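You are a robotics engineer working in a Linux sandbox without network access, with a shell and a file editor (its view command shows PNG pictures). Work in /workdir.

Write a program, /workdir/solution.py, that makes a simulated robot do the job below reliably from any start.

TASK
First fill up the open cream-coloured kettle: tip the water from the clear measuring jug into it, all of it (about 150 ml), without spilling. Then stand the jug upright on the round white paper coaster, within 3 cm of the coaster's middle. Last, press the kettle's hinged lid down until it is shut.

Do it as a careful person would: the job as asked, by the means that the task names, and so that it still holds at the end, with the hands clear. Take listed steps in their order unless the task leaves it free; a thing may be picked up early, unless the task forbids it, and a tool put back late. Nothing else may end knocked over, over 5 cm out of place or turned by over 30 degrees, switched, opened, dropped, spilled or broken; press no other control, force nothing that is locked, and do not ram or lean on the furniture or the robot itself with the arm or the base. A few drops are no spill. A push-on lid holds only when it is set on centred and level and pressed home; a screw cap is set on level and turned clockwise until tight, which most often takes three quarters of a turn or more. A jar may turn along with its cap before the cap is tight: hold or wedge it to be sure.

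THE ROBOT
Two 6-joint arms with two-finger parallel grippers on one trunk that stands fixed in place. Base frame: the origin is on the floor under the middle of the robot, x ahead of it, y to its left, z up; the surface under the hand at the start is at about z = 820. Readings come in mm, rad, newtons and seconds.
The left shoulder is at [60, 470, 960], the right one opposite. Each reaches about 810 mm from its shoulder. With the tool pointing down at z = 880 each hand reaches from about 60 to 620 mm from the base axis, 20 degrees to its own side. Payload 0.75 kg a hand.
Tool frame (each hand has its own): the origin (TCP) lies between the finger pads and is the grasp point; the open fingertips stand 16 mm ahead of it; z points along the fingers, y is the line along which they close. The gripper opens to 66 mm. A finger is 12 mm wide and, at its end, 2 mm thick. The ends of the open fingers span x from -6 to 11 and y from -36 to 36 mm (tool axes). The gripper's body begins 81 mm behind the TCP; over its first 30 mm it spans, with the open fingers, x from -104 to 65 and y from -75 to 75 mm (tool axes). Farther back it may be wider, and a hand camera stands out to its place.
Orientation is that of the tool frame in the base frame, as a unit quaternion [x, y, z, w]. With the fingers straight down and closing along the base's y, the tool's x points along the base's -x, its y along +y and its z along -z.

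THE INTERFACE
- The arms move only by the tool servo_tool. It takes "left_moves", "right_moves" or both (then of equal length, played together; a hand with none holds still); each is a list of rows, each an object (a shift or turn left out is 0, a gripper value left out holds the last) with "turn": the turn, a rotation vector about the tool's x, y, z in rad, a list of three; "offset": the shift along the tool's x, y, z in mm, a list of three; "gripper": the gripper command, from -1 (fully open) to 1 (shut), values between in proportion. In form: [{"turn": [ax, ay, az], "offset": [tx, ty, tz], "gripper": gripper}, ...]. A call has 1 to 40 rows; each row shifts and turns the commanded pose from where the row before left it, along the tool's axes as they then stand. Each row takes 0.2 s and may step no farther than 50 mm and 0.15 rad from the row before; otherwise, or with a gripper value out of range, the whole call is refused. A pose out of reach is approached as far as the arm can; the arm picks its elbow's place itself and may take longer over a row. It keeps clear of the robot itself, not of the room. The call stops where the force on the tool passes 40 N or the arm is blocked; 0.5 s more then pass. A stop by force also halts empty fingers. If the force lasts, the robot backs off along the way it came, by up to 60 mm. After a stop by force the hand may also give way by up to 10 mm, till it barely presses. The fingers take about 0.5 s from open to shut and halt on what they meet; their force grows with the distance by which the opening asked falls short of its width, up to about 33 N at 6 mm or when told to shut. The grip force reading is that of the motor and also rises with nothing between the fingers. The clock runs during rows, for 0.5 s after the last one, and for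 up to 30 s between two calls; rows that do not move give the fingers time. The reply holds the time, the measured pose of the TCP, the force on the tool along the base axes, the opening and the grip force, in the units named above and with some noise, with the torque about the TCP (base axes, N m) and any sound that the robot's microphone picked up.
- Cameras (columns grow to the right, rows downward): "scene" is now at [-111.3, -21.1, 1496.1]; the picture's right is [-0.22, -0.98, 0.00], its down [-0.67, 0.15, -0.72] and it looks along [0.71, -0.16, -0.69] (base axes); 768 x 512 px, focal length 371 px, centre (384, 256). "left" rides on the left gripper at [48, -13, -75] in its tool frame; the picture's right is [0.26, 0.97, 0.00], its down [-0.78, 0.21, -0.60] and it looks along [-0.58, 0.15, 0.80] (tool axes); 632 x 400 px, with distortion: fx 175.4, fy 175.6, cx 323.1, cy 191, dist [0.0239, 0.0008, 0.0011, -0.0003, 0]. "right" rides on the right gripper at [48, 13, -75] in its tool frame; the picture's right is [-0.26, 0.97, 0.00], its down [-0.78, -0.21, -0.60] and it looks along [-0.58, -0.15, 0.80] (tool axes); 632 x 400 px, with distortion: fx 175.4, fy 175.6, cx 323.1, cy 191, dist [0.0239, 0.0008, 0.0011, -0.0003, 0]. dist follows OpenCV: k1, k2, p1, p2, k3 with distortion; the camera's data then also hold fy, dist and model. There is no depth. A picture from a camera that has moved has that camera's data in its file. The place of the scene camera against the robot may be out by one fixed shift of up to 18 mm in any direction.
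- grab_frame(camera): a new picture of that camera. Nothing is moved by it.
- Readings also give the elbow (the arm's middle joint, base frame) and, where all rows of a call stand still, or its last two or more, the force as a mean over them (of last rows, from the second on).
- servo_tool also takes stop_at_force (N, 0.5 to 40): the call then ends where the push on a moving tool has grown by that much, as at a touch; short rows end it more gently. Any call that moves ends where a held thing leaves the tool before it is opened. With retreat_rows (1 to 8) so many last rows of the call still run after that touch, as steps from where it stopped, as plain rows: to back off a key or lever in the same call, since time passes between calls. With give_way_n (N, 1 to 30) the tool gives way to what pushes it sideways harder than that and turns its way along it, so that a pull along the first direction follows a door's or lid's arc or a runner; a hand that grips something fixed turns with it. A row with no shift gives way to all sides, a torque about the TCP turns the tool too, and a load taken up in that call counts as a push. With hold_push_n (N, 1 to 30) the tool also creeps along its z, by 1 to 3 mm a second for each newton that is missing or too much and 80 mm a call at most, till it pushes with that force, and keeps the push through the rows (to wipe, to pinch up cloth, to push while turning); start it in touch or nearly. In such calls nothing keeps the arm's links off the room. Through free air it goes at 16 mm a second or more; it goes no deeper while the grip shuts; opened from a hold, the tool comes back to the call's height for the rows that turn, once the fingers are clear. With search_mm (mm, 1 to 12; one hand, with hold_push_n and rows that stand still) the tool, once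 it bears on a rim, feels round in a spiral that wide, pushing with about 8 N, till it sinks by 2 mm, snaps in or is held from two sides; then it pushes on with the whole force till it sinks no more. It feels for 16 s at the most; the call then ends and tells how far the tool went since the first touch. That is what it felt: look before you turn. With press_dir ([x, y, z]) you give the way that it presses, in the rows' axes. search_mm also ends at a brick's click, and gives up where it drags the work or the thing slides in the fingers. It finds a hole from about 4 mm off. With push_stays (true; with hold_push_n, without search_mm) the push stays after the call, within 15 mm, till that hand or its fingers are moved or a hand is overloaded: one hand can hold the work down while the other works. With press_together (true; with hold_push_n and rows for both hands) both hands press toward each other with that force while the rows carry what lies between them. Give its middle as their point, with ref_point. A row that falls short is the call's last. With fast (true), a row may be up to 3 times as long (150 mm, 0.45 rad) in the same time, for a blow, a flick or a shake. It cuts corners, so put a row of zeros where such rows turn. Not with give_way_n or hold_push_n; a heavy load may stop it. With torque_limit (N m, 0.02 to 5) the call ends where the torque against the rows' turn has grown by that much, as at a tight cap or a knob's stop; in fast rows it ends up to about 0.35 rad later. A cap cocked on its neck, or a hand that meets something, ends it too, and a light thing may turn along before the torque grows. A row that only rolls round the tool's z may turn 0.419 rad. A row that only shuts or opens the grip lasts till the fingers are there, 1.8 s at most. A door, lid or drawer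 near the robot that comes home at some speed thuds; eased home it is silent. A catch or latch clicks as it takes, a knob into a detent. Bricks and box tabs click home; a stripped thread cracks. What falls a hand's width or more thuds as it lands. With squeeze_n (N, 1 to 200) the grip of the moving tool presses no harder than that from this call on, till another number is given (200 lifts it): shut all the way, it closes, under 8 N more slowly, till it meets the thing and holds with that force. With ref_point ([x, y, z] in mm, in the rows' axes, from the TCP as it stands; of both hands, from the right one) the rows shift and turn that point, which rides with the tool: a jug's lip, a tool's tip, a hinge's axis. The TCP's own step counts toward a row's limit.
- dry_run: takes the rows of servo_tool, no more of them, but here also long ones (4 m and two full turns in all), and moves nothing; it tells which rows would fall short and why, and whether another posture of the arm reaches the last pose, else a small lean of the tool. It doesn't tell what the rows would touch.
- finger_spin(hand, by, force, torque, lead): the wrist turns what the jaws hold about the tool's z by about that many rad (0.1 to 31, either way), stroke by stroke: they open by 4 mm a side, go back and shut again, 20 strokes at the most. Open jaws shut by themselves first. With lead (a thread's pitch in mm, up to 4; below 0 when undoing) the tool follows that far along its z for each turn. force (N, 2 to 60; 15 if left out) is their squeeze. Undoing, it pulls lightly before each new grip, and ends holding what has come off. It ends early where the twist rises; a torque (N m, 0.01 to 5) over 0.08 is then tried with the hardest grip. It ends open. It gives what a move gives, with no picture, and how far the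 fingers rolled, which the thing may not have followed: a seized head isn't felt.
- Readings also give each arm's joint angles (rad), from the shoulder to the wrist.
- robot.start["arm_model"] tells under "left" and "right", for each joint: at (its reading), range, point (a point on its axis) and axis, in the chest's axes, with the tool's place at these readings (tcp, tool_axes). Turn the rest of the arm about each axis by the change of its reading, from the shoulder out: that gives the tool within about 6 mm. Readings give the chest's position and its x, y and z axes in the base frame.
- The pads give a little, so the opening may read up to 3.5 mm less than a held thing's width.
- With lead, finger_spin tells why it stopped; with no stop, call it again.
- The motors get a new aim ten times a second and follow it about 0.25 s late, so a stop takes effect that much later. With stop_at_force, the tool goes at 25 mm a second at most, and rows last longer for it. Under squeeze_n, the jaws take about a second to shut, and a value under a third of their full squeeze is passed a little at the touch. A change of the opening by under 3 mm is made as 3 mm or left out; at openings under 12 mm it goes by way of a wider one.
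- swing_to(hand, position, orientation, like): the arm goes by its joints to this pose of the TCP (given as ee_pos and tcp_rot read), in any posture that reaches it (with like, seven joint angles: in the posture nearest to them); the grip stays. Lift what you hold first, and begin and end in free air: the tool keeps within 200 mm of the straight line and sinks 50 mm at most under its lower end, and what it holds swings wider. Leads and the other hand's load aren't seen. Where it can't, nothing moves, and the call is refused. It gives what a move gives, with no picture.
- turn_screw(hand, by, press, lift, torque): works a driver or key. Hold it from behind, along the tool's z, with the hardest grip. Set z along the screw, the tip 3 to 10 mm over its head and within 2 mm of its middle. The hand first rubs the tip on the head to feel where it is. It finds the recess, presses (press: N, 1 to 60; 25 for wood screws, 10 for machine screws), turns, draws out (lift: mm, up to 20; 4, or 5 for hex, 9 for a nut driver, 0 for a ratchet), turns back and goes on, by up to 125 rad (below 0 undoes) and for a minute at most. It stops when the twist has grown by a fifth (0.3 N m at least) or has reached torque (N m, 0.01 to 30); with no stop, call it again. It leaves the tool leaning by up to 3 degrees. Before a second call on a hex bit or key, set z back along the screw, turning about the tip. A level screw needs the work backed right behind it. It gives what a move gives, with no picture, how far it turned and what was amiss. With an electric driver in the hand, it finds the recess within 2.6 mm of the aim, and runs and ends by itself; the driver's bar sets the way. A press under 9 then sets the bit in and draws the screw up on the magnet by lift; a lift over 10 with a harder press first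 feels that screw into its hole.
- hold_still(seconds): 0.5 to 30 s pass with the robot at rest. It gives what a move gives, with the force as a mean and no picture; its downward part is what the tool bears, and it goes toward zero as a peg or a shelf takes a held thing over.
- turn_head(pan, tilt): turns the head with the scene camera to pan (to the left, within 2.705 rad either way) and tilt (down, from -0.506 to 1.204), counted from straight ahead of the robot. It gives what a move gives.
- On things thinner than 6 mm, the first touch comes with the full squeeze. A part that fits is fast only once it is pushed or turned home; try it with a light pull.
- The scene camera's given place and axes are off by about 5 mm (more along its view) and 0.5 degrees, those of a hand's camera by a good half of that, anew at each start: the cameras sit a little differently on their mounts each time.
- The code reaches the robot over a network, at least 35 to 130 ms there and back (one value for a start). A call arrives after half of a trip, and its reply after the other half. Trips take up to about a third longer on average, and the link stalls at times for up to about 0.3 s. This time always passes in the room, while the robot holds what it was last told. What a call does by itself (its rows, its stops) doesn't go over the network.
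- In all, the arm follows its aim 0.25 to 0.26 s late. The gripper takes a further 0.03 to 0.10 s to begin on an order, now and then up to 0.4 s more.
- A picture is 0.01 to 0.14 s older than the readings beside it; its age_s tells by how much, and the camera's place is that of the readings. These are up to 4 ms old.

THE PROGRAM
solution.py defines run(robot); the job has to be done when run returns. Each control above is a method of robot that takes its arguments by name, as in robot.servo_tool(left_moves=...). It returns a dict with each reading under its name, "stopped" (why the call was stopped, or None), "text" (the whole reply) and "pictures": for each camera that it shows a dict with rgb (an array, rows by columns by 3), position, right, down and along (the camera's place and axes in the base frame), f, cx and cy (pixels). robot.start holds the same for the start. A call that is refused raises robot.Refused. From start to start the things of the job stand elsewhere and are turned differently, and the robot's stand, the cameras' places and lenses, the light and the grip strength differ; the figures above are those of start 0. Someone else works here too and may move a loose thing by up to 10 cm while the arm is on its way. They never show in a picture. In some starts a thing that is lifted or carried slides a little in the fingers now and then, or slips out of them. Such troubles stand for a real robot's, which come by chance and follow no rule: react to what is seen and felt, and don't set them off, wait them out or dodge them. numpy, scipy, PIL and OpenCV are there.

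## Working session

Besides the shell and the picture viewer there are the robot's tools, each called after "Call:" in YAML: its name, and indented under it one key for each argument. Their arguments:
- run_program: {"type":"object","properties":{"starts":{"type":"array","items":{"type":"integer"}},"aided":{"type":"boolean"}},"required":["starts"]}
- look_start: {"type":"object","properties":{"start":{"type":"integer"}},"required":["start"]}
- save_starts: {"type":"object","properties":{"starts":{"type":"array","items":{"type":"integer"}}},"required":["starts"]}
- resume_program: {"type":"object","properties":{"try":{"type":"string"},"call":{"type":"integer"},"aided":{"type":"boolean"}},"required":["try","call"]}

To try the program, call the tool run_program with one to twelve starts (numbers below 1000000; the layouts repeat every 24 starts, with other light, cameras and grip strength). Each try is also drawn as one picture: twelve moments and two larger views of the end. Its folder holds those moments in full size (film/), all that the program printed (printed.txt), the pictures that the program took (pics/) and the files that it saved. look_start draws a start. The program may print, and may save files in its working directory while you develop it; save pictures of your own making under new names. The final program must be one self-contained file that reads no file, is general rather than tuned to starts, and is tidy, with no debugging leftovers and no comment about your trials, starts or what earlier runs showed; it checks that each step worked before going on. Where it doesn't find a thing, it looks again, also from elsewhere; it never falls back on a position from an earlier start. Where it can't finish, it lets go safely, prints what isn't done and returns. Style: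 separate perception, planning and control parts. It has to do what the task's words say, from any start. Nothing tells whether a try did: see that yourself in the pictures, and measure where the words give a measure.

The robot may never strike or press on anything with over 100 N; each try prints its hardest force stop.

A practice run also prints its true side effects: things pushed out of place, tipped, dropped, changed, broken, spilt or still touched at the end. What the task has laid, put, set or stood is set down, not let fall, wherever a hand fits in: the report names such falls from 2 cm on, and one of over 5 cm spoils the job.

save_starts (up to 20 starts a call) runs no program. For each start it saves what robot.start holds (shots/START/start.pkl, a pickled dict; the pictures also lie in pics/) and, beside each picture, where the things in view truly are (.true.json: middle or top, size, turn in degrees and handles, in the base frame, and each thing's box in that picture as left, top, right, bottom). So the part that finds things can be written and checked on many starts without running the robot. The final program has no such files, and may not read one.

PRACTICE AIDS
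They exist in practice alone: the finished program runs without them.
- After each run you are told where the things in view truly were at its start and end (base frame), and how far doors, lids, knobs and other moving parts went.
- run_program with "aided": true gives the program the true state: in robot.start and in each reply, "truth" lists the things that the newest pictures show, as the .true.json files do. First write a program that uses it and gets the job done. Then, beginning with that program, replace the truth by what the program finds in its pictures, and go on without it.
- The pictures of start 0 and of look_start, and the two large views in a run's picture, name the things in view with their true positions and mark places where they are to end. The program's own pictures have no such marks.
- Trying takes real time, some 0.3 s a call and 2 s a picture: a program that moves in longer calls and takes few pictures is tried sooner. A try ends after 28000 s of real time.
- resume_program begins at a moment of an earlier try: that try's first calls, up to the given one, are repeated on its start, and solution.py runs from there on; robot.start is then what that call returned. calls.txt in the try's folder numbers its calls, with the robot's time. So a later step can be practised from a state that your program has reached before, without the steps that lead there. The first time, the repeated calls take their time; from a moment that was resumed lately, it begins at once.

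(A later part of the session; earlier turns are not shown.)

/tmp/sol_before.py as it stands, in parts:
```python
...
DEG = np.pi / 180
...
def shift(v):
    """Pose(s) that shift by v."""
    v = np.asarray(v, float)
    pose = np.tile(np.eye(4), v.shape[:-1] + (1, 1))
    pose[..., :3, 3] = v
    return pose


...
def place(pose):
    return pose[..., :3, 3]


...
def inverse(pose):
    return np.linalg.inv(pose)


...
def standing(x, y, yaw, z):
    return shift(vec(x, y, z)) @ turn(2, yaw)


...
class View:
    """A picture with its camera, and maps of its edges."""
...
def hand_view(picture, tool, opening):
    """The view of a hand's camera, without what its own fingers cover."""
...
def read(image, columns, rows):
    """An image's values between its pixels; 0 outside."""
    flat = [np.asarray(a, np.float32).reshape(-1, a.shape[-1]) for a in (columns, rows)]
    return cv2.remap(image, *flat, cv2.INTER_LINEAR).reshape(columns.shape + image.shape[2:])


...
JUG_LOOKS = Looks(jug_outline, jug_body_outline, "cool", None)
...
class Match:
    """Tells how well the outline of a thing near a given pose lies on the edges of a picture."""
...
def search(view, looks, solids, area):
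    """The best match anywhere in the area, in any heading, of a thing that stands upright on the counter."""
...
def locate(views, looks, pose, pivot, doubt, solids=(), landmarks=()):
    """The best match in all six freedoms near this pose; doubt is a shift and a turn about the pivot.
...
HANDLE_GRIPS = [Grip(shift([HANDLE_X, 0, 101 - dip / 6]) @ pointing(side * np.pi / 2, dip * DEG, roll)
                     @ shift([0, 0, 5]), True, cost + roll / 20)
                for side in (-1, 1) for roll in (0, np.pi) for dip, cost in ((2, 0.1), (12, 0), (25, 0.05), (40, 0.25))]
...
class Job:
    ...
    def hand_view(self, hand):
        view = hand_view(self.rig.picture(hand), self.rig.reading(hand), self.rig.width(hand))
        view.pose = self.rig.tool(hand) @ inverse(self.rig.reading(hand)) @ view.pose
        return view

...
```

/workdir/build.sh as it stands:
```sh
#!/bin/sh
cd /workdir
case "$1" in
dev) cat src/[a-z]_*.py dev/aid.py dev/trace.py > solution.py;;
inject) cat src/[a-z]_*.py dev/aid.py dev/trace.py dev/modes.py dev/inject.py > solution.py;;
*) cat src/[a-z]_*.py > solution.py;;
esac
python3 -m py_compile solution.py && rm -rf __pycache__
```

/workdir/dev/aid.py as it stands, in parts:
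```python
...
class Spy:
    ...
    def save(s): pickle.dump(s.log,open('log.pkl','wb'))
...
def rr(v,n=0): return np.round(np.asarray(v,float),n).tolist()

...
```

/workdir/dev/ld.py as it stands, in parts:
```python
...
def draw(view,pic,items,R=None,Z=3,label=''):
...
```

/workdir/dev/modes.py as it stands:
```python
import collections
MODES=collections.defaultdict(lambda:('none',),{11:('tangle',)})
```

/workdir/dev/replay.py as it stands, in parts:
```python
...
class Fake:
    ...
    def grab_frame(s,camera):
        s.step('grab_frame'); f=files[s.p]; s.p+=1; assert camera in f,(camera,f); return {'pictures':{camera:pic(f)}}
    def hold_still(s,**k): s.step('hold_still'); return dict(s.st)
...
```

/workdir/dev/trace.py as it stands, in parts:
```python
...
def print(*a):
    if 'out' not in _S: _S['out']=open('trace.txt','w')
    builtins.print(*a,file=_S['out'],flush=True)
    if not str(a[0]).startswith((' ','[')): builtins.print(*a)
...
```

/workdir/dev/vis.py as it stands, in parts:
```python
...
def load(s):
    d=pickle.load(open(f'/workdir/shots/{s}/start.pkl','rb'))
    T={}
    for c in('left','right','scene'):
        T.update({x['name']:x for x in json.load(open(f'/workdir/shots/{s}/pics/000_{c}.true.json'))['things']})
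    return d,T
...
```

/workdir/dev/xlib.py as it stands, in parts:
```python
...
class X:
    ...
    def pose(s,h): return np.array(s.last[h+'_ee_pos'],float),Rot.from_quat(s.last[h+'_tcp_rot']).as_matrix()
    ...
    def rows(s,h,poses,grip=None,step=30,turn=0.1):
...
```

```bash
cd /workdir && cat src/c_see.py
```

```text
# ======================================================================================
# Perception: pictures, and outlines matched to their edges
# ======================================================================================

class View:
    """A picture with its camera, and maps of its edges."""

    def __init__(self, picture):
        self.pose = np.eye(4)
        self.pose[:3] = np.transpose([picture[key] for key in ("right", "down", "along", "position")])
        self.focal = picture["f"], picture.get("fy", picture["f"])
        self.centre = picture["cx"] - 0.5, picture["cy"] - 0.5
        self.dist = picture.get("dist")
        red, green, blue = np.moveaxis(cv2.GaussianBlur(picture["rgb"].astype(np.float32), (0, 0), 0.7), -1, 0)
        level = (red + green + blue) / 3 + 20
        self.tones = {"dark": -np.log(level),
                      "cool": cv2.GaussianBlur((2 * blue - red - green) / level, (0, 0), 0.7),
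                      "green": cv2.GaussianBlur((green - red) / level, (0, 0), 0.7)}
        self.clear = np.ones(level.shape, np.uint8)
        self.maps = {}

    def pixels(self, points, pose=np.eye(4)):
        """Columns and rows at which the points of a thing at this pose, or at these poses, show."""
        relative = (inverse(self.pose) @ pose).astype(np.float32)
        x, y, z = np.moveaxis(relative[..., :3, :3] @ points.T.astype(np.float32) + relative[..., :3, 3:], -2, 0)
        z = np.maximum(z, 0.3 * np.maximum(np.abs(x), np.abs(y)) + 1e-3)
        x, y = x / z, y / z
        if self.dist is not None:
            k1, k2, p1, p2, k3 = map(float, self.dist)
            r = np.minimum(x * x + y * y, 6)
            grow = 1 + r * (k1 + r * (k2 + r * k3)) + 2 * (p1 * y + p2 * x)
            x, y = x * grow + p2 * r, y * grow + p1 * r
        return self.focal[0] * x + self.centre[0], self.focal[1] * y + self.centre[1]

    def sample(self, image, points, pose=np.eye(4)):
        return read(image, *self.pixels(points, pose))

    def hide(self, corners):
        """Mark the part of the picture that a convex body with these corners covers."""
        hull = cv2.convexHull(np.transpose(self.pixels(corners)).astype(np.int32))
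        cv2.fillConvexPoly(self.clear, hull, 0)
        cv2.polylines(self.clear, [hull], True, 0, 9)

    def hide_balls(self, middles, radii):
        depths = apply(inverse(self.pose), middles)[:, 2]
        for column, row, depth, radius in zip(*self.pixels(middles), depths, radii):
            if depth > radius:
                cv2.circle(self.clear, (int(column), int(row)), int(self.focal[0] * radius / depth), 0, -1)

    def edges(self, tone, blur):
        """Four channels: the doubled direction of any edge, and the direction in which the tone grows."""
        if (tone, blur) not in self.maps:
            self.maps[tone, blur] = (cv2.GaussianBlur(self.edges(tone, 0), (0, 0), blur) * (1 + blur * blur) ** 0.5
                                     if blur else self.sharp_edges(tone))
        return self.maps[tone, blur]

    def sharp_edges(self, tone):
        slopes = {name: (cv2.Scharr(image, -1, 1, 0) + 1j * cv2.Scharr(image, -1, 0, 1)) / (32 * FAINT_EDGE[name])
                  for name, image in self.tones.items()}

        def strength_nearby(energy):
            return 1 + (energy + cv2.dilate(energy, np.ones((3, 3)))) / 2

        any_edge = sum(s * s for s in slopes.values()) / strength_nearby(sum(np.abs(s) ** 2 for s in slopes.values()))
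        growth = slopes[tone] * np.abs(slopes[tone]) / strength_nearby(np.abs(slopes[tone]) ** 2)
        maps = np.stack([any_edge.real, any_edge.imag, growth.real, growth.imag], -1)
        return (maps * self.clear[..., None]).astype(np.float32)


FAINT_EDGE = {"dark": 0.02, "cool": 0.02, "green": 0.02}       # change of a tone per pixel


def hand_view(picture, tool, opening):
    """The view of a hand's camera, without what its own fingers cover."""
    view = View(picture)
    for side in (-1, 1):
        corners = [(x, side * (opening / 2 + y), z) for z, xs, ys in FINGER_SECTIONS for x in xs for y in ys]
        view.hide(apply(tool, np.array(corners, float)))
    return view


def field_of(view, tool):
    """For a hand's view at this tool pose: a function that tells which points would show from other tool poses."""
    return lambda tools, points: view.sample(view.clear, points, tool @ inverse(tools)) > 0


def read(image, columns, rows):
    """An image's values between its pixels; 0 outside."""
    flat = [np.asarray(a, np.float32).reshape(-1, a.shape[-1]) for a in (columns, rows)]
    return cv2.remap(image, *flat, cv2.INTER_LINEAR).reshape(columns.shape + image.shape[2:])


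# Short strokes of an outline: their ends, a point on their inner side, and how much each counts
# as an edge of any kind and as one toward whose inner side the thing's tone grows.
Strokes = namedtuple("Strokes", "start end inner weights")


def strokes(line, inner, plain, toned, keep=True):
    count = len(line) - 1
    weights = np.stack([np.broadcast_to(w, count) for w in (plain, toned)], -1)
    keep = np.broadcast_to(keep, count)
    return Strokes(line[:-1][keep], line[1:][keep], np.broadcast_to(inner, line.shape)[1:][keep], weights[keep])


def gather(parts):
    return Strokes(*(np.concatenate(field) for field in zip(*parts)))


def silhouette(rings, eye, plain, toned):
    """Strokes where the lines of sight graze a surface that is given as rings of points."""
    normals = np.cross(np.roll(rings, -1, 1) - np.roll(rings, 1, 1), np.gradient(rings, axis=0))
    facing = (unit(normals) * (eye - rings)).sum(-1)
    following = np.roll(facing, -1, 1)
    index, parts = np.arange(len(rings)), []
    for sign in (1, -1):
        crossing = (sign * facing > 0) & (sign * following <= 0)
        at = crossing.argmax(1)
        share = (facing / (facing - following + 1e-9))[index, at, None]
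        line = (1 - share) * rings[index, at] + share * np.roll(rings, -1, 1)[index, at]
        found = crossing.any(1)
        keep = found[1:] & found[:-1] & (norm(np.diff(line, axis=0)) < 25)
        parts.append(strokes(line, rings.mean(1), plain, toned, keep))
    return gather(parts)


ROUND = np.linspace(-np.pi, np.pi, 61)


def wall_rings(wall, low):
    return wall_points(wall, ROUND[None, :-1], np.linspace(low, wall.height, 22)[:, None])


def faces_eye(wall, z, eye):
    """For each stroke round a wall at this height, whether the wall's outside faces the eye."""
    angle = ROUND[1:] - np.pi / 60
    normals = toward(angle) - (wall.top - wall.foot) / wall.height * UP
    return (normals * (eye - wall_points(wall, angle, z))).sum(-1) > 0


def jug_body_outline(eye):
    parts = [silhouette(wall_rings(JUG, 5), eye, 0.5, 0.5)]
    for z, end_faces_eye, weight_within in ((1.0, eye[2] < 0, 0.1), (JUG.height, eye[2] > JUG.height, 0.5)):
        outermost = faces_eye(JUG, z, eye) != end_faces_eye
        parts.append(strokes(wall_points(JUG, ROUND, z), z * UP, np.where(outermost, 0.5, weight_within), 0.5 * outermost))
    return gather(parts)


def jug_outline(eye):
    return gather([jug_body_outline(eye), silhouette(bar_points(JUG_HANDLE), eye, 0.5, 0.5)])


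def kettle_body_outline(eye):
    near, mouth_shows = faces_eye(KETTLE, 0, eye), eye[2] > KETTLE.height + 10
    return gather([silhouette(wall_rings(KETTLE, BAND_HEIGHT), eye, 0.5, 0),
                   strokes(BAND_RADIUS * toward(ROUND), 30 * UP, 0.1, 0.9, near),
                   strokes(wall_points(KETTLE, ROUND, BAND_HEIGHT), wall_points(KETTLE, ROUND, -20), 0.1, 0.9, near),
                   strokes(wall_points(KETTLE, ROUND, KETTLE.height), KETTLE.height * UP, 0.3, 0.7 * mouth_shows)])


def lid_outline(eye, opening):
    x, y = np.minimum(LID_RADIUS * np.cos(ROUND) - HINGE[0], LID_LENGTH), LID_RADIUS * np.sin(ROUND)
    top, underside = (apply(lid_frame(opening), vec(x, y, z)) for z in (LID_THICK, -2))
    middle, normal = top.mean(0), lid_frame(opening)[:3, 2]
    top_outermost = (((top[1:] - middle) * (eye - top[1:])).sum(-1) > 0) != (normal @ (eye - middle) > 0)
    return gather([strokes(top, middle - 4 * normal, 0.2, 0.6, top_outermost),
                   strokes(underside, middle - 4 * normal, 0.2, 0.6, ~top_outermost)])


def kettle_outline(eye, opening):
    return gather([kettle_body_outline(eye), silhouette(bar_points(KETTLE_HANDLE), eye, 0.2, 0.8),
                   lid_outline(eye, opening)])


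def coaster_outline(eye):
    return strokes(COASTER_RADIUS * toward(ROUND), np.zeros(3), 0.4, 0.6)


def mug_outline(eye):
    return gather([silhouette(wall_rings(MUG, 2), eye, 1, 0),
                   strokes(wall_points(MUG, ROUND, MUG.height), MUG.height * UP, 1, 0),
                   strokes(wall_points(MUG, ROUND, 0), np.zeros(3), 1, 0, faces_eye(MUG, 0, eye))])


def from_opaque_kettle(points, opening):
    return np.minimum.reduce([from_wall(points, KETTLE), from_bar(points, KETTLE_HANDLE) + 5, from_lid(points, opening)])


# How a thing looks: its outline from an eye, the nearly round part of that, the tone that is stronger within it,
# and the distance from its own opaque parts. The milky jug and the white coaster look cooler than the warm room.
Looks = namedtuple("Looks", "outline body tone opaque")
JUG_LOOKS = Looks(jug_outline, jug_body_outline, "cool", None)
COASTER_LOOKS = Looks(coaster_outline, coaster_outline, "cool", None)
MUG_LOOKS = Looks(mug_outline, mug_outline, "dark", None)


def kettle_looks(opening):
    return Looks(partial(kettle_outline, opening=opening), kettle_body_outline, "dark",
                 partial(from_opaque_kettle, opening=opening))


def solid(distance, pose):
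    """The distance from a thing at this pose, for points in the base frame."""
    return lambda points: distance(apply(inverse(pose), points))


def in_sight(view, points, solids):
    """Which points show in the picture; solids are functions that give the distance from opaque things."""
    shown = view.sample(view.clear, points) > 0
    to_eye = place(view.pose) - points
    steps = np.minimum(np.cumsum(np.linspace(5, 20, 36)), norm(to_eye)[:, None])
    rays = points[:, None] + steps[..., None] * unit(to_eye)[:, None]
    for distance in solids:
        shown &= distance(rays).min(-1) > -2
    return shown


class Match:
    """Tells how well the outline of a thing near a given pose lies on the edges of a picture."""

    def __init__(self, view, looks, pose, solids=()):
        every = looks.outline(place(inverse(pose) @ view.pose))
        solids = list(solids) + ([solid(looks.opaque, pose)] if looks.opaque else [])
        shown = in_sight(view, apply(pose, (every.start + every.end) / 2), solids)
        start, end, inner = (np.dot([1, 1j], view.pixels(p, pose)) for p in every[:3])
        length = np.abs(end - start)
        inward = 1j * (end - start) / (length + 1e-6)
        inward *= np.sign(((inner - start) * inward.conj()).real)
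        plain, toned = every.weights.T * length
        shown[0] |= not shown.any()
        self.view, self.tone, self.points = view, looks.tone, ((every.start + every.end) / 2)[shown]
        self.pattern = np.stack([plain * (inward ** 2).real, plain * (inward ** 2).imag,
                                 toned * inward.real, toned * inward.imag], -1)[shown].astype(np.float32)
        self.length = (plain + toned)[shown].sum() + 1e-6
        self.share = self.length / (plain + toned).sum()

    def pixels(self, poses, blur=0):
        """The length of outline that lies on edges, for each pose."""
        values = self.view.sample(self.view.edges(self.tone, blur), self.points, poses)
        return values.reshape(values.shape[:-2] + (-1,)) @ self.pattern.ravel()

    def quality(self, poses, blur=0):
        return self.pixels(poses, blur) / self.length


def best_change(worth, spread, blurs, stiffness, size, near=None):
    """Differential evolution, from blurred to sharp edges, for the change that has most worth(changes, blur).

    A change as large as spread has to gain stiffness pixels of matched outline."""
    rng = np.random.default_rng(0)
    spread = np.asarray(spread, float)
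    crowd = rng.normal(size=(12 * size, len(spread))) * rng.uniform(0.3, 1.3, (12 * size, 1))
    crowd[0] = 0
    if near is not None:
        crowd = near / spread + 0.4 * crowd

    def value(changes, blur):
        return worth(changes * spread, blur) - stiffness * (changes ** 2).sum(1)

    for blur in blurs:
        values = value(crowd, blur)
        best = np.argsort(-values)[:size]
        crowd, values = crowd[best], values[best]
        for _ in range(3 * len(spread)):
            leaders = crowd[np.argsort(-values)[rng.integers(size // 4, size=size)]]
            one, another = crowd[rng.integers(size, size=(2, size))]
            offspring = (crowd + rng.uniform(0, 0.8, (size, 1)) * (leaders - crowd)
                         + rng.uniform(0.2, 0.8, (size, 1)) * (one - another) + 0.01 * blur * rng.normal(size=crowd.shape))
            new_values = value(offspring, blur)
            better = new_values > values
            crowd[better], values[better] = offspring[better], new_values[better]
    return crowd[values.argmax()] * spread


# ======================================================================================
# Perception: finding the things
# ======================================================================================

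Found = namedtuple("Found", "pose quality")
WORKPLACE = ((180, 860), (-520, 560))
SURE, LIKELY = 0.35, 0.24           # qualities of a match
# Doubts about a pose, in mm and rad.
FAR_DOUBT, NEAR_DOUBT = (22.0, 0.09), (4.0, 0.02)               # of the empty hand after a long and a short move
CARRIED_DOUBT, NUDGED_DOUBT = (12.0, 0.075), (6.0, 0.03)        # of the held jug after a long and a short move
GRIP_DOUBT = (5.0, 0.05)                                        # of the jug in the fingers


def square(half, step):
    offsets = np.arange(-half, half + 1, step)
    return vec(offsets[:, None], offsets[None, :], 0).reshape(-1, 3)


def likely_places(view, looks, area, count):
    """Places on the counter where the round part of the thing matches best."""
    body = Looks(looks.body, None, looks.tone, None)
    places, worth = [], []
    for x, y in itertools.product(*(np.arange(low + 70, high + 70, 147) for low, high in area)):
        pose = standing(x, y, 0, COUNTER)
        match = Match(view, body, pose)
        places.append(place(pose) + square(70, 7))
        worth.append(match.quality(shift(places[-1]), 1.5) * match.share)
    places, worth = np.concatenate(places), np.concatenate(worth)
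    for _ in range(count):
        best = places[worth.argmax()]
        worth[norm(places - best) < 40] = -1
        yield best


def stood(view, looks, pose, solids, spread=(6, 6, 0, 0.1)):
    """The best match near this pose of a thing that stands upright."""
    def moved(changes):
        return shift(changes[..., :3]) @ pose @ turn(2, changes[..., 3])

    match = Match(view, looks, pose, solids)
    best = moved(best_change(lambda changes, blur: match.pixels(moved(changes), blur), spread, (1.5, 0.7), 2.0, 50))
    match = Match(view, looks, best, solids)
    return Found(best, match.quality(best, 0.7) * min(1, match.share / 0.6))


def search(view, looks, solids, area):
    """The best match anywhere in the area, in any heading, of a thing that stands upright on the counter."""
    found = []
    for spot in likely_places(view, looks, area, 4):
        tried = []
        for yaw in np.arange(24) * 15 * DEG:
            pose = shift(spot) @ turn(2, yaw)
            match = Match(view, looks, pose, solids)
            poses = shift(square(12, 4)) @ pose
            quality = match.quality(poses, 1.5) * min(1, match.share / 0.6)
            tried.append(Found(poses[quality.argmax()], quality.max()))
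        found += sorted(tried, key=lambda f: -f.quality)[:2]
    found = [stood(view, looks, f.pose, solids) for f in sorted(found, key=lambda f: -f.quality)[:4]]
    return max(found, key=lambda f: f.quality)


def bare_counter(view, near):
    """A mask of the pixels that have the colour which the counter has round this place."""
    around = vec(near[0] + 60, near[1], COUNTER) + square(220, 10)
    around = around[in_sight(view, around, ())]
    mask = view.clear > 0
    for tone, limit in (("cool", 0.09), ("green", 0.045), ("dark", 0.55)):
        mask &= np.abs(view.tones[tone] - np.median(view.sample(view.tones[tone], around))) < limit
    return mask.astype(np.uint8)


def is_white_disc(view, bare, pose, solids):
    """Whether a good part of a coaster at this pose shows, lighter and cooler than the bare counter round it."""
    disc = square(42, 6)
    inside, around = (apply(pose, points) for points in (disc[norm(disc) < 42], 62 * toward(ROUND)))
    inside_shows, around_shows = in_sight(view, inside, solids), in_sight(view, around, solids)
    if min(inside_shows.mean(), around_shows.mean()) < 0.3 or view.sample(bare, around[around_shows]).mean() < 0.7:
        return False
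    dark, cool = (view.sample(view.tones[tone], inside[inside_shows])
                  - np.median(view.sample(view.tones[tone], around[around_shows])) for tone in ("dark", "cool"))
    return np.percentile(dark, 30) < -0.05 and np.percentile(dark, 85) < 0.25 and 0.05 < np.median(cool) < 0.25


def search_coaster(view, bare, solids, area):
    found = [stood(view, COASTER_LOOKS, shift(spot), solids, (5, 5, 0, 0))
             for spot in likely_places(view, COASTER_LOOKS, area, 12)]
    white = [f for f in found if is_white_disc(view, bare, f.pose, solids)]
    return max(white + [Found(None, 0.0)], key=lambda f: f.quality)


def locate(views, looks, pose, pivot, doubt, solids=(), landmarks=()):
    """The best match in all six freedoms near this pose; doubt is a shift and a turn about the pivot.

    Landmarks (looks and pose) that stand fixed beside the thing are matched along with it at first."""
    spread = np.repeat(doubt, 3)
    things = [(looks, pose, solids)] + [(*landmark, ()) for landmark in landmarks]

    def motion(changes):
        return shift(pivot) @ twist(changes) @ shift(-pivot)

    def improved(change, blurs):
        so_far = np.eye(4) if change is None else motion(change)
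        matches = [(Match(view, kind, so_far @ at, hidden_by), at) for view in views for kind, at, hidden_by in things]
        length = sum(match.length for match, _ in matches)
        stiffness = 3 + length / (150 if landmarks else 100)

        def on_edges(changes, blur):
            motions = motion(changes)
            return sum(match.pixels(motions @ at, blur) for match, at in matches)

        change = best_change(on_edges, spread, blurs, stiffness, 120, change)
        pixels = on_edges(change, blurs[-1])
        return change, pixels / max(length, 150), pixels - LIKELY * length - stiffness * ((change / spread) ** 2).sum()

    starts = [(None, blurs) for blurs in ((6, 3, 1.5), (3.5, 2, 1), (2, 1))]
    if doubt in (FAR_DOUBT, CARRIED_DOUBT):
        starts.append((None, (10, 6, 3)))
        starts += [(way * spread * axis, (6, 3, 1.5)) for axis in np.eye(6)[:3] for way in (-1.2, 1.2)]
    change, quality, _ = max((improved(improved(*start)[0], (2, 1, 0.7)) for start in starts), key=lambda fit: fit[2])
    if landmarks:
        return locate(views, looks, motion(change) @ pose, pivot, NUDGED_DOUBT, solids)
    return Found(motion(change) @ pose, quality)


def sight_jug(view, world, pivot):
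    """The standing jug's match in a hand's first view of it, and its turn if that clearly differs from the known one."""
    def match_at(yaw):
        return locate([view], JUG_LOOKS, world.jug @ turn(2, yaw), pivot, FAR_DOUBT, world.kettle_solid(),
                      [(kettle_looks(world.opening), world.kettle)])

    seen = match_at(0)
    if seen.quality < SURE + 0.07:
        rival = max(map(match_at, (-0.75, -0.5, -0.25, 0.25, 0.5, 0.75)), key=lambda f: f.quality)
        yaw = wrap(heading(rival.pose) - heading(world.jug))
        if abs(yaw) > 0.15 and rival.quality > max(LIKELY, seen.quality) + 0.06:
            return rival, yaw
    return seen, 0.0


def around(pose):
    """The area within which someone may have moved a thing, or all of the workplace."""
    return WORKPLACE if pose is None else [(middle - 140, middle + 140) for middle in place(pose)[:2]]


def out_of_sight(view, looks, pose, solids):
    """Whether a thing may still stand at this pose, too much covered to be made out."""
    match = Match(view, looks, pose, solids)
    return match.share < 0.3 or match.quality(shift(square(4, 2)) @ pose, 0.7).max() > LIKELY


def track(view, looks, last, solids):
    """The pose of an upright thing that last stood at this one, if at any; None if it is lost."""
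    found = Found(None, 0.0) if last is None else stood(view, looks, last, solids, (6, 6, 0, 0.04))
    if found.quality < SURE + 0.07:
        rival = search(view, looks, solids, around(last))
        if last is not None:
            # Where the handle hardly shows, a wrong heading can match a little better than the right one.
            way = place(rival.pose) - place(last)
            found = max(found, stood(view, looks, shift(way) @ last, solids, (6, 6, 0, 0.04)), key=lambda f: f.quality)
        if last is None or rival.quality > found.quality + (0.2 if norm(way) < 12 else 0.04):
            found = rival
    if found.quality > SURE:
        return found.pose
    return last if last is not None and out_of_sight(view, looks, last, solids) else None


def track_coaster(view, bare, last, solids):
    found = search_coaster(view, bare, solids, around(last))
    if found.quality > SURE:
        return found.pose
    if last is not None and (out_of_sight(view, COASTER_LOOKS, last, solids) or is_white_disc(view, bare, last, solids)):
        return last
    return None


def search_mugs(view, solids):
    """The places of mugs and the like, apart from the given things."""
    spots = [spot for spot in likely_places(view, MUG_LOOKS, WORKPLACE, 8) if all(far(spot[None]) > 75 for far in solids)]
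    found = [stood(view, MUG_LOOKS, shift(spot), solids, (5, 5, 0, 0)) for spot in spots]
    return [place(f.pose) for f in found if f.quality > SURE + 0.03]


def lid_raised(view, kettle):
    """How well a raised lid matches, at whatever opening it does best."""
    matches = [Match(view, Looks(partial(lid_outline, opening=opening), None, "dark", None), kettle)
               for opening in np.linspace(30 * DEG, LID_OPEN, 11)]
    return max(match.quality(shift(square(2, 2)) @ kettle, 0.7).max() for match in matches)


def free_spots(view, bare, jug, coaster):
    """Places near the standing jug, its own first, that have bare counter all round."""
    spots = place(jug) + square(200, 40)
    spots = spots[np.argsort(norm(spots - place(jug)))]
    foot = square(72, 12)
    points = spots[:, None] + foot[norm(foot) <= 72]
    behind_jug = ~in_sight(view, points.reshape(-1, 3), [lambda p: solid(from_jug, jug)(p) - 12]).reshape(points.shape[:2])
    behind_jug &= norm(points - place(jug)) < 130
    free = (view.sample(bare, points.reshape(-1, 3)).reshape(points.shape[:2]) | behind_jug).mean(1) > 0.98
    if coaster is not None:
        free &= norm(spots - place(coaster)) > 120
    free[0] = True
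    return spots[free][:30]


def moved(before, after):
    if before is None or after is None:
        return before is not after
    return norm(place(after) - place(before)) > 12 or abs(wrap(heading(after) - heading(before))) > 0.15


class World:
    """Where the things stand, as the scene camera shows them; a pose is None while it is not known."""

    def __init__(self):
        self.kettle = self.jug = self.coaster = self.spots = None
        self.mugs, self.failed_moves, self.failed_pours, self.tried_pushes = [], [], [], []
        self.opening = LID_OPEN
        self.all_in_view = False

    def kettle_solid(self):
        return [] if self.kettle is None else [solid(kettle_looks(self.opening).opaque, self.kettle)]

    def update(self, view, held_jug=None):
        """Follow the things in a view of the scene camera. Returns whether one of them has moved."""
        before = self.kettle, self.jug, self.coaster
        in_front = [] if held_jug is None else [solid(from_jug, held_jug)]
        kettle = track(view, kettle_looks(self.opening), self.kettle, in_front)
        if kettle is not None:
            self.kettle = kettle
        if held_jug is None:
            self.jug = track(view, JUG_LOOKS, self.jug, self.kettle_solid())
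        jug = self.jug if held_jug is None else held_jug
        self.all_in_view = kettle is not None and jug is not None
        if self.all_in_view:
            self.update_coaster(view, jug)
        return any(moved(*pair) for pair in zip(before, (self.kettle, self.jug, self.coaster)))

    def update_coaster(self, view, jug):
        bare = bare_counter(view, place(self.kettle) + [0, 120, 0])
        self.coaster = track_coaster(view, bare, self.coaster, self.kettle_solid() + [solid(from_jug, jug)])

    def chart_counter(self, view):
        """Note where the counter is free, and where mugs stand."""
        self.spots = free_spots(view, bare_counter(view, place(self.jug) - [0, 120, 0]), self.jug, self.coaster)
        seen = search_mugs(view, self.kettle_solid() + [solid(from_jug, self.jug)])
        self.mugs = seen + [mug for mug in self.mugs if all(norm(mug - other_mug) > 110 for other_mug in seen)]
```

```bash
cd /workdir/dev && cat > g1.py <<'EOF'
from ld import *
import re
# opening against visual depth, from traces
for f in sorted(glob.glob('../runs/01[578]*/trace.txt')+glob.glob('../runs/02*/trace.txt')):
    T=open(f).read().split('\n'); g=None
    for i,l in enumerate(T):
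        m=re.search(r'take (\w+) g\[(\d+)\]',l)
        if m: g=int(m.group(2)); hand=m.group(1); rows=[]
        if g is not None and g<16:
            m=re.search(r'grip \[(.*)\] w ([\d.]+)',l)
            if m:
                p=np.array(eval(m.group(1))); G=HANDLE_GRIPS[g].pose
                z=G[:3,2]; side=np.sign(z[1]); 
                rows.append((p[1]*side/np.hypot(*z[:2]),p[2],float(m.group(2))))
            if re.search(r'\] (withdraw|fill_kettle|shut_lid)',l) and rows:
                print(f[8:-10].ljust(16),'dip',(2,12,25,40)[g%4],'roll',(g//4)%2,' '.join('%.0f/%.0f/%.1f'%r for r in (rows[0],rows[min(1,len(rows)-1)],rows[min(2,len(rows)-1)],rows[-1]))); g=None
EOF
OMP_NUM_THREADS=1 python3 g1.py | sort -k3,3n -k5,5n
```

```text
015_start101     dip 2 roll 0 11/99/5.2 7/98/5.2 7/98/5.2 11/98/5.2
015_start14      dip 2 roll 0 10/101/6.1 9/102/6.1 8/102/5.8 13/100/5.8
018_start2400    dip 2 roll 0 10/104/6.3 12/100/6.3 12/100/6.3 12/100/6.3
018_start2400    dip 2 roll 0 11/99/5.8 12/99/5.8 17/98/5.8 15/98/5.8
018_start2400    dip 2 roll 0 13/98/5.3 13/98/5.1 13/98/5.1 13/98/5.1
018_start2400    dip 2 roll 0 8/101/5.4 9/102/5.4 9/102/5.4 9/102/5.4
018_start2400    dip 2 roll 0 8/101/5.6 9/99/5.6 9/99/5.6 9/99/5.6
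018_start2400    dip 2 roll 0 9/97/5.4 11/94/5.3 11/94/5.3 11/94/5.3
018_start2402    dip 2 roll 0 11/103/5.5 12/99/5.3 17/100/1.5 22/97/0.7
018_start2420    dip 2 roll 0 12/96/5.4 14/91/5.4 15/92/5.4 16/90/4.8
020_start2402    dip 2 roll 0 10/100/5.5 8/98/5.3 8/99/5.3 18/90/4.2
022_start321     dip 2 roll 0 8/100/5.7 8/98/5.5 10/98/4.4 23/91/3.1
022_start323     dip 2 roll 0 15/98/5.2 14/94/5.2 15/95/5.2 26/91/5.0
023_start321     dip 2 roll 0 9/99/6.0 10/97/6.0 11/97/5.7 23/90/2.1
023_start323     dip 2 roll 0 10/94/6.0 8/93/6.0 11/93/5.5 20/92/4.8
015_start103     dip 12 roll 0 12/97/5.8 13/95/5.8 15/94/5.7 15/94/5.7
015_start103     dip 12 roll 0 6/92/5.5 7/91/5.5 13/93/5.2 17/91/5.2
015_start104     dip 12 roll 0 10/94/5.7 10/94/5.3 11/92/5.3 17/92/5.3
015_start104     dip 12 roll 0 7/100/5.3 6/100/5.3 6/100/5.3 6/100/5.3
015_start105     dip 12 roll 0 4/97/6.2 7/96/6.2 9/98/6.2 5/100/5.1
015_start106     dip 12 roll 0 11/97/5.7 10/97/5.7 9/99/4.8 8/95/4.6
015_start106     dip 12 roll 0 7/98/5.1 6/99/4.8 3/101/4.8 3/101/4.8
015_start12      dip 12 roll 0 4/99/5.1 2/98/5.1 5/96/4.7 5/96/4.7
015_start12      dip 12 roll 0 8/100/6.2 8/100/6.2 8/101/6.2 6/100/6.2
015_start18      dip 12 roll 0 10/95/5.6 9/96/5.6 10/97/5.6 14/98/5.2
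015_start19      dip 12 roll 0 11/97/5.8 18/92/5.8 19/92/5.8 19/92/5.8
015_start19      dip 12 roll 0 17/96/6.7 18/96/6.4 19/97/6.4 19/97/6.4
015_start19      dip 12 roll 0 7/96/5.2 9/97/5.2 11/98/5.2 15/101/4.9
015_start19      dip 12 roll 0 8/103/8.1 10/104/8.1 11/105/8.1 11/105/8.1
015_start21      dip 12 roll 0 7/101/8.1 9/100/8.1 11/99/6.2 13/104/6.2
015_start21      dip 12 roll 0 7/95/5.6 4/97/5.6 5/97/5.6 5/97/5.6
015_start22      dip 12 roll 0 8/98/5.9 9/100/6.3 10/100/6.3 10/99/5.9
017_start178541  dip 12 roll 0 2/96/5.3 1/95/5.3 3/94/4.6 21/94/2.6
017_start247180  dip 12 roll 0 11/96/5.1 15/96/5.1 20/96/3.4 21/91/2.4
017_start247180  dip 12 roll 0 4/98/6.1 5/98/6.1 8/100/5.4 8/100/5.4
017_start392186  dip 12 roll 0 8/96/5.4 8/97/5.4 9/97/5.4 16/93/3.7
017_start402261  dip 12 roll 0 10/102/5.5 10/102/5.5 10/101/5.0 10/101/5.0
017_start402261  dip 12 roll 0 6/101/8.3 6/102/8.3 7/100/8.3 10/103/7.8
017_start46080   dip 12 roll 0 11/96/7.8 13/95/7.8 16/92/5.9 16/92/5.9
017_start46080   dip 12 roll 0 9/92/5.9 9/94/5.9 9/92/5.9 9/98/4.8
017_start564406  dip 12 roll 0 10/96/5.4 9/97/5.4 10/98/5.4 17/98/3.9
017_start564406  dip 12 roll 0 3/98/5.1 2/99/5.1 3/98/5.1 3/98/5.1
017_start732841  dip 12 roll 0 10/96/5.6 8/96/5.6 9/95/4.5 9/95/4.5
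017_start732841  dip 12 roll 0 8/97/8.1 9/97/8.1 12/95/6.2 17/96/4.5
017_start738247  dip 12 roll 0 4/100/5.1 5/100/5.1 10/101/4.5 10/101/4.5
017_start738247  dip 12 roll 0 5/94/5.4 4/93/5.4 4/93/5.4 11/94/3.5
017_start82035   dip 12 roll 0 11/96/5.1 9/97/5.0 10/95/5.0 12/94/2.9
017_start834167  dip 12 roll 0 -0/99/5.5 -3/99/5.2 -2/99/5.2 -2/99/5.2
017_start834167  dip 12 roll 0 6/101/5.7 6/100/5.7 7/98/5.5 5/96/5.5
017_start980228  dip 12 roll 0 1/100/5.6 1/99/5.3 -1/100/5.3 -3/104/5.3
018_start2401    dip 12 roll 0 5/106/5.5 4/105/5.5 5/106/5.5 5/106/5.5
018_start2401    dip 12 roll 0 5/98/8.0 7/99/8.0 10/99/8.0 16/101/6.3
018_start2403    dip 12 roll 0 6/94/5.2 8/95/4.9 6/95/4.9 7/93/4.9
018_start2404    dip 12 roll 0 2/96/5.5 4/97/5.9 7/95/5.5 8/95/5.5
018_start2404    dip 12 roll 0 8/98/8.5 10/95/8.5 12/96/8.5 12/96/8.5
018_start2407    dip 12 roll 0 7/92/5.5 10/90/5.5 12/92/4.8 17/85/2.2
018_start2407    dip 12 roll 0 8/98/5.5 11/100/5.5 13/100/4.4 13/100/4.4
018_start2409    dip 12 roll 0 9/101/5.4 10/100/5.4 10/102/5.4 9/104/5.4
018_start2415    dip 12 roll 0 10/96/5.9 12/95/5.9 16/94/5.5 16/94/5.5
018_start2415    dip 12 roll 0 5/97/6.3 4/97/6.3 12/94/4.1 3/94/3.3
018_start2416    dip 12 roll 0 5/93/5.6 5/94/5.6 9/93/4.3 9/93/4.3
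018_start2416    dip 12 roll 0 7/94/5.9 14/90/5.3 15/90/4.0 26/89/0.7
018_start2417    dip 12 roll 0 -0/99/5.8 -1/99/5.8 5/97/6.2 -0/98/6.2
018_start2420    dip 12 roll 0 5/98/5.4 1/98/5.4 1/98/5.4 1/98/5.4
018_start2423    dip 12 roll 0 11/100/6.2 13/99/6.2 13/100/6.2 13/99/6.0
018_start2423    dip 12 roll 0 8/100/5.7 8/101/5.7 8/100/5.7 8/100/5.7
020_start2400    dip 12 roll 0 10/93/5.4 9/92/5.4 15/90/5.4 9/95/5.3
020_start2400    dip 12 roll 0 6/102/7.0 2/98/6.5 1/99/6.5 1/99/6.5
020_start2400    dip 12 roll 0 6/98/5.4 3/97/5.6 6/98/5.6 6/98/5.6
020_start2408    dip 12 roll 0 -1/98/5.9 -1/97/5.9 4/96/5.3 4/96/5.3
020_start2408    dip 12 roll 0 8/101/5.3 5/100/5.3 13/98/4.2 23/93/3.4
020_start2410    dip 12 roll 0 12/97/6.4 10/96/6.4 10/96/6.4 9/95/6.1
020_start2410    dip 12 roll 0 8/100/5.4 8/102/5.4 9/101/5.4 9/101/5.4
020_start2411    dip 12 roll 0 18/92/5.1 19/93/5.1 19/93/4.9 21/88/4.8
020_start2411    dip 12 roll 0 6/94/7.8 9/93/7.8 8/95/7.8 8/95/7.8
020_start2411    dip 12 roll 0 9/95/5.6 9/96/5.6 13/94/5.6 13/94/5.6
020_start2416    dip 12 roll 0 5/97/6.6 7/98/6.3 11/99/6.3 13/100/6.3
020_start2416    dip 12 roll 0 7/97/5.9 7/96/5.9 8/97/5.9 8/97/5.9
020_start2418    dip 12 roll 0 10/98/5.7 11/97/5.5 16/97/5.5 19/98/5.2
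020_start2418    dip 12 roll 0 5/99/6.3 6/98/6.3 9/96/6.3 9/96/6.3
020_start2418    dip 12 roll 0 6/98/6.1 7/95/5.9 7/95/5.2 7/95/5.2
020_start2420    dip 12 roll 0 1/101/7.8 -1/104/7.8 -4/104/6.1 -4/104/6.1
020_start2420    dip 12 roll 0 4/98/6.1 0/97/5.8 1/96/5.1 9/93/3.4
022_start323     dip 12 roll 0 8/100/7.0 9/99/7.0 8/99/7.0 8/99/7.0
025_start325     dip 12 roll 0 2/104/5.9 2/103/6.0 3/103/6.0 5/103/5.7
025_start325     dip 12 roll 0 4/101/6.0 5/101/6.0 4/101/6.0 4/101/6.0
025_start325     dip 12 roll 0 9/97/5.9 7/97/5.9 11/94/5.9 11/94/5.9
015_start102     dip 25 roll 0 10/94/5.9 12/98/5.9 14/98/5.6 9/99/4.5
017_start585246  dip 25 roll 0 10/95/5.9 12/97/5.9 14/98/5.4 22/92/4.6
020_start2411    dip 25 roll 1 3/91/6.8 1/92/6.6 3/92/6.6 3/92/6.6
015_start102     dip 40 roll 0 7/89/9.2 1/90/9.2 -1/93/9.2 -1/93/9.2
015_start12      dip 40 roll 0 -4/92/8.6 -8/91/8.6 -12/99/8.2 -12/99/8.2
017_start585246  dip 40 roll 0 12/90/8.6 9/93/8.6 12/98/8.1 12/98/8.1
```

```bash
cd /workdir/dev && cat > g2.py <<'EOF'
from ld import *
from PIL import Image
d='../runs/030_start350/pics/'
def pic(n):
    p=json.load(open(d+n+'.json')); p['rgb']=np.array(Image.open(d+n+'.png').convert('RGB')); return p
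T0=shift([574.4,93.2,906.2]); T0[:3,:3]=Rotation.from_quat([0.599,0.601,-0.377,0.372]).as_matrix()
mount=inverse(T0)@View(pic('057_left')).pose
print('mount',rr(place(mount),1))
ims=[]
for n,w in (('045_left',30),('047_left',30),('057_left',9.4),('060_left',9.4)):
    p=pic(n); T=View(p).pose@inverse(mount); v=hand_view(p,T,w)
    J=standing(495-11.5,96,np.pi-2*DEG,820)
    if n.startswith('060'): J=T@inverse(G)
    f=locate([v],JUG_LOOKS,J,place(T),(10.0,0.06))
    f=locate([v],JUG_LOOKS,f.pose,place(T),(4.0,0.02))
    G=inverse(f.pose)@T
    print(n,'q%.2f'%f.quality,'tcp in jug',rr(place(G),1),'z',rr(G[:3,2],2),'y',rr(G[:3,1],2),'read',rr(place(T),1))
    ims.append(draw(v,p,[(Match(v,JUG_LOOKS,f.pose),f.pose)],Z=1.5,label=n))
cv2.imwrite('../m1.png',np.vstack([np.hstack(ims[:2]),np.hstack(ims[2:])]))
EOF
OMP_NUM_THREADS=1 python3 g2.py
```

```text
mount [48.3, -13.3, -74.4]
045_left q0.41 tcp in jug [-93.2, -42.7, 117.2] z [-0.02, 0.9, -0.44] y [-1.0, -0.03, 0.0] read [576.3, 143.0, 935.0]
047_left q0.41 tcp in jug [-88.6, -4.0, 92.1] z [-0.06, 0.91, -0.41] y [-1.0, -0.05, 0.03] read [572.8, 101.9, 914.4]
057_left q0.43 tcp in jug [-93.7, 5.2, 82.7] z [-0.04, 0.9, -0.43] y [-1.0, -0.03, 0.01] read [574.4, 93.2, 906.2]
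060_left q0.42 tcp in jug [-92.6, 3.0, 76.3] z [-0.01, 0.9, -0.43] y [-1.0, -0.02, -0.01] read [573.6, 93.0, 938.6]
```

View /workdir/m1.png

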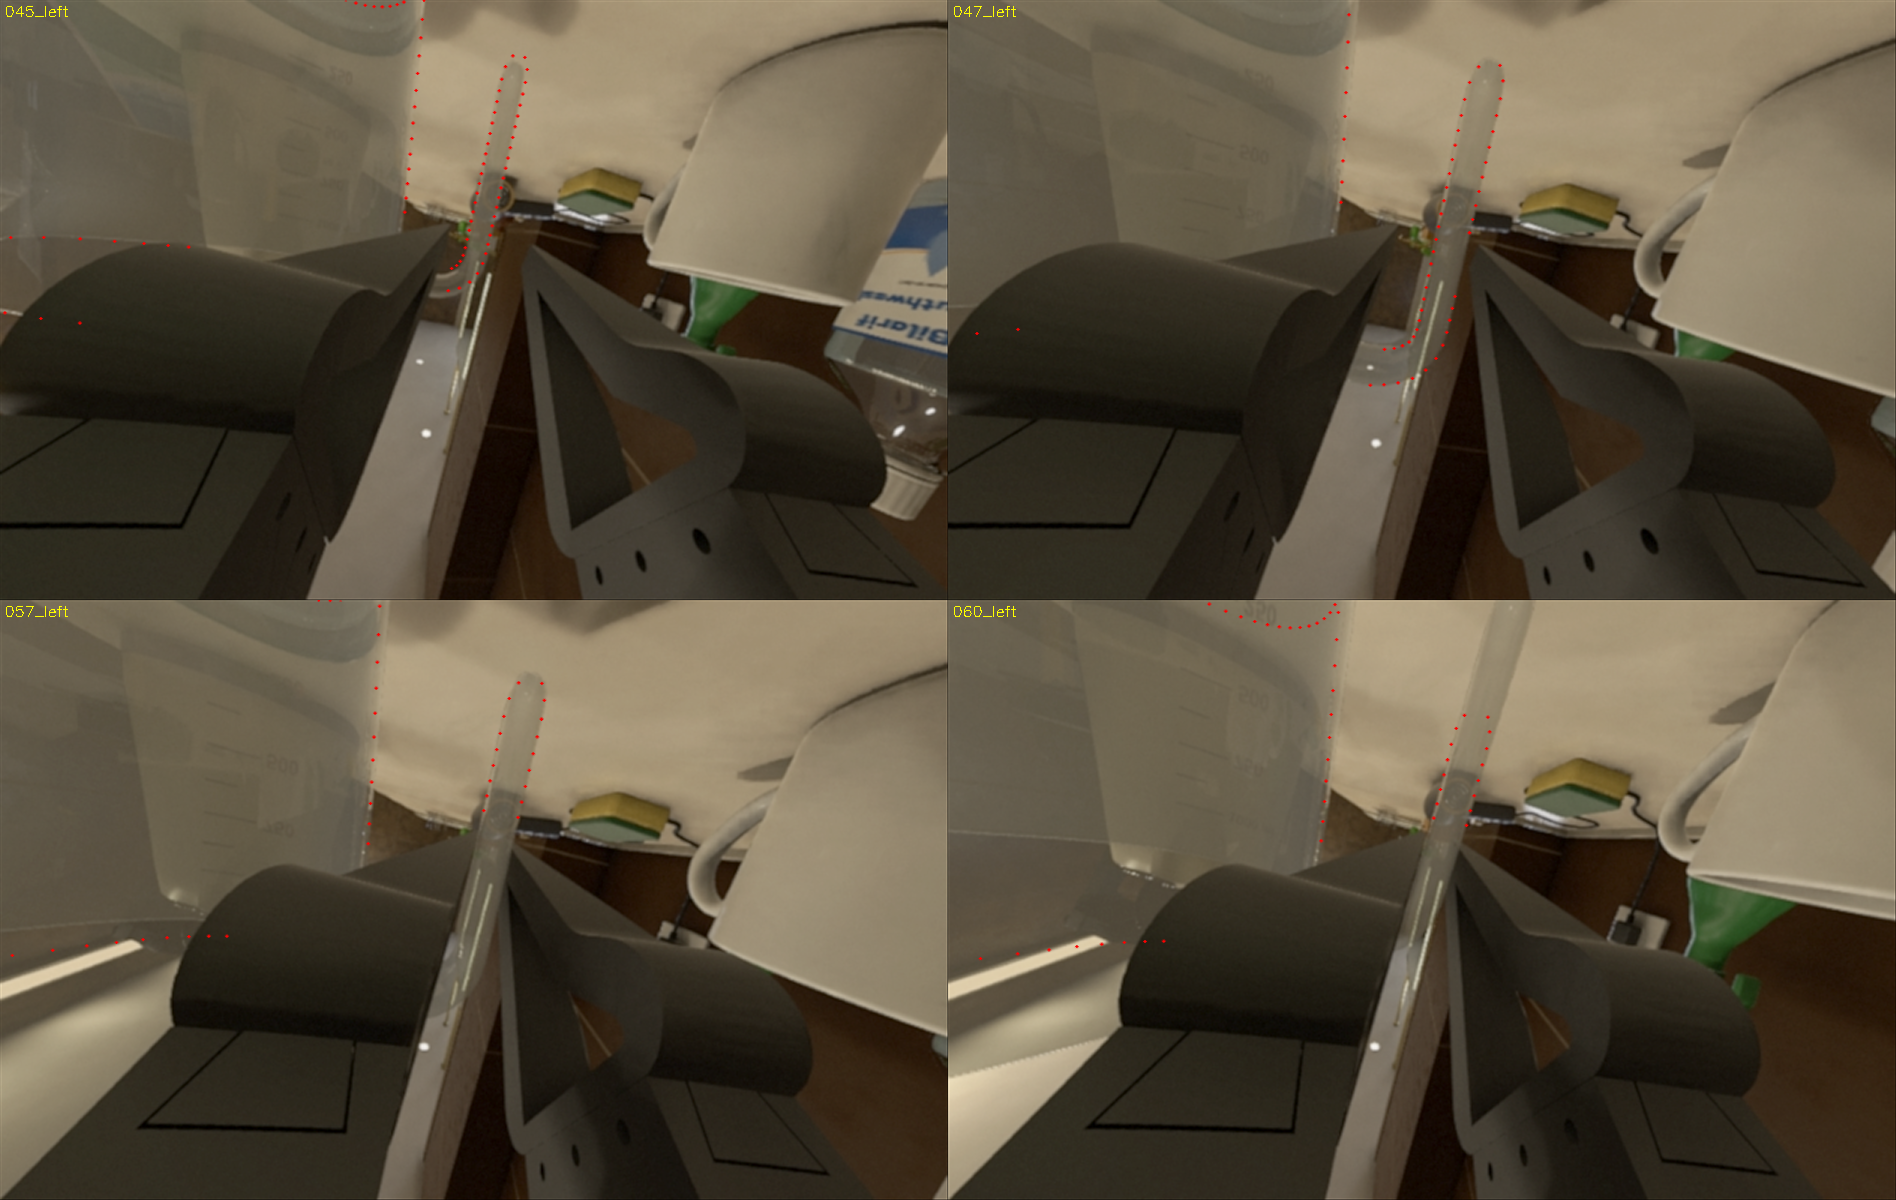

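```bash
cd /workdir && cat > solution.py <<'EOF'
def run(robot):
    robot.grab_frame(camera="left")
    d = robot.grab_frame(camera="scene")
    print([t for t in d.get("truth", []) if t["name"] == "measuring jug"])
    print([l for l in robot.hold_still(seconds=0.5)["text"].split("\n") if l.startswith(("left_", "clock", "stopped"))])
EOF
```

```text
(no output)
```

Call:
resume_program:
  try: "030_start350"
  call: 48
  aided: true

```text
start 350: the program ran to its end; ended at 79 s after 3 calls; force stops 0; side effects: jug is still touched; picture: runs/037_start350/film.png
truly, at the start (base frame, mm): measuring jug middle [519.0, 83.0, 892.0], turned -90.0 degrees; kettle middle [355.0, -161.0, 918.0], turned -115.0 degrees; right coaster top [664.0, 221.0, 820.0], turned -77.0 degrees; kettle lid middle [346.0, -181.0, 1076.0], turned to 81.8 degrees (shut 0.0, open 82.0); cleaning cloth middle [397.0, 348.0, 823.0], its own corners [[287.0, 463.0, 823.0], [281.0, 245.0, 823.0], [501.0, 238.0, 823.0], [507.0, 456.0, 823.0]], 100% lying open; mirror cloth middle [397.0, 608.0, 823.0], its own corners [[287.0, 723.0, 823.0], [280.0, 506.0, 823.0], [500.0, 498.0, 823.0], [507.0, 715.0, 823.0]], 100% lying open; mug middle [580.0, 440.0, 867.0], turned -20.0 degrees
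truly, at the end (base frame, mm): measuring jug middle [496.0, 89.0, 914.0], turned 2.0 degrees; kettle middle [355.0, -161.0, 918.0], turned -115.0 degrees; right coaster top [664.0, 221.0, 820.0], turned -77.0 degrees; kettle lid middle [346.0, -181.0, 1076.0], turned to 81.8 degrees (shut 0.0, open 82.0); mug middle [720.0, 82.0, 867.0], turned -90.0 degrees; paper coaster middle [664.0, 221.0, 820.0], turned -98.0 degrees; sponge middle [739.0, -119.0, 838.0]; mouthwash bottle middle [890.0, 100.0, 926.0], turned -85.0 degrees; small spray bottle trigger middle [872.0, 0.0, 1000.0], turned to -0.0 degrees (shut 0.0, open 20.0); lid middle [890.0, 100.0, 1021.0], turned -85.0 degrees; cleaning cloth middle [397.0, 348.0, 823.0], its own corners [[287.0, 463.0, 823.0], [281.0, 245.0, 823.0], [501.0, 238.0, 823.0], [507.0, 456.0, 823.0]], 100% lying open; small spray bottle middle [880.0, -30.0, 932.0], turned -75.0 degrees; mug middle [580.0, 440.0, 867.0], turned -20.0 degrees; kettle base cord middle [934.0, 234.0, 863.0]; kettle base middle [820.0, 388.0, 831.0], turned -90.0 degrees; top linen drawer middle [462.0, 340.0, 642.0], slid to 0.0 (shut 0.0, open 360.0)
truly, parts that move: kettle lid turns from 0 (shut) to 82 (open) degrees: 81.8 at the start, 81.8 to 81.8 on the way, 81.8 at the end; small spray bottle trigger turns from 0 (shut) to 20 (open) degrees: -0 at the start, -0 to -0 on the way, -0 at the end; top linen drawer slides from 0 (shut) to 360 (open) mm: 0 at the start, 0 to 0 on the way, 0 at the end; kettle switch turns from 0 (shut) to 14 (open) degrees: 0 at the start, 0 to 0 on the way, 0 at the end
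[{'name': 'measuring jug', 'centre': [496.0, 90.0, 913.0], 'size': [173.0, 120.0, 145.0], 'yaw': 2.0, 'tilt': 6, 'foot_top_z': [830.0, 997.0], 'handles': [[575.0, 93.0, 928.0]]}]
['clock: 79.2', 'left_ee_pos: [573.4, 93.0, 935.2]', 'left_tcp_rot: [0.603, 0.601, -0.373, 0.368]', 'left_contact_force: [3.1, -1.7, -11.5]', 'left_mean force: [2.65, -1.19, -11.92]', 'left_torque: [-0.11, -0.41, 0.36]', 'left_grip_width: 9.4', 'left_finger_force: 32.6', 'left_joint angles: [0.368, 0.853, 0.0, 1.012, 1.183, 1.127, -1.686]', 'left_elbow: [307.0, 374.8, 1113.0]']
```

```bash
cd /workdir && ./build.sh && cmp solution.py /tmp/sol_before.py && echo restored && python3 - <<'EOF'
from PIL import Image
import glob,json
r=sorted(glob.glob('/workdir/runs/*_start350'))[-1]
fs=sorted(glob.glob(r+'/pics/*.png'))[-2:]
print(fs)
d='/workdir/runs/030_start350/pics/'
fs=[d+'060_left.png',d+'061_scene.png']+fs
o=Image.new('RGB',(632*2,800))
for k,f in enumerate(fs):
    im=Image.open(f).convert('RGB')
    if 'scene' in f: im=im.crop((270,100,428,200)).resize((632,400),Image.BICUBIC)
    else: print(json.load(open(f[:-3]+'json'))['position'])
    o.paste(im,(632*(k%2),400*(k//2)))
o.save('/workdir/m1.png')
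EOF
```

```text
restored
['/workdir/runs/037_start350/pics/063_left.png', '/workdir/runs/037_start350/pics/064_scene.png']
[560.7, 181.2, 928.8]
[560.2, 181.5, 925.5]
```

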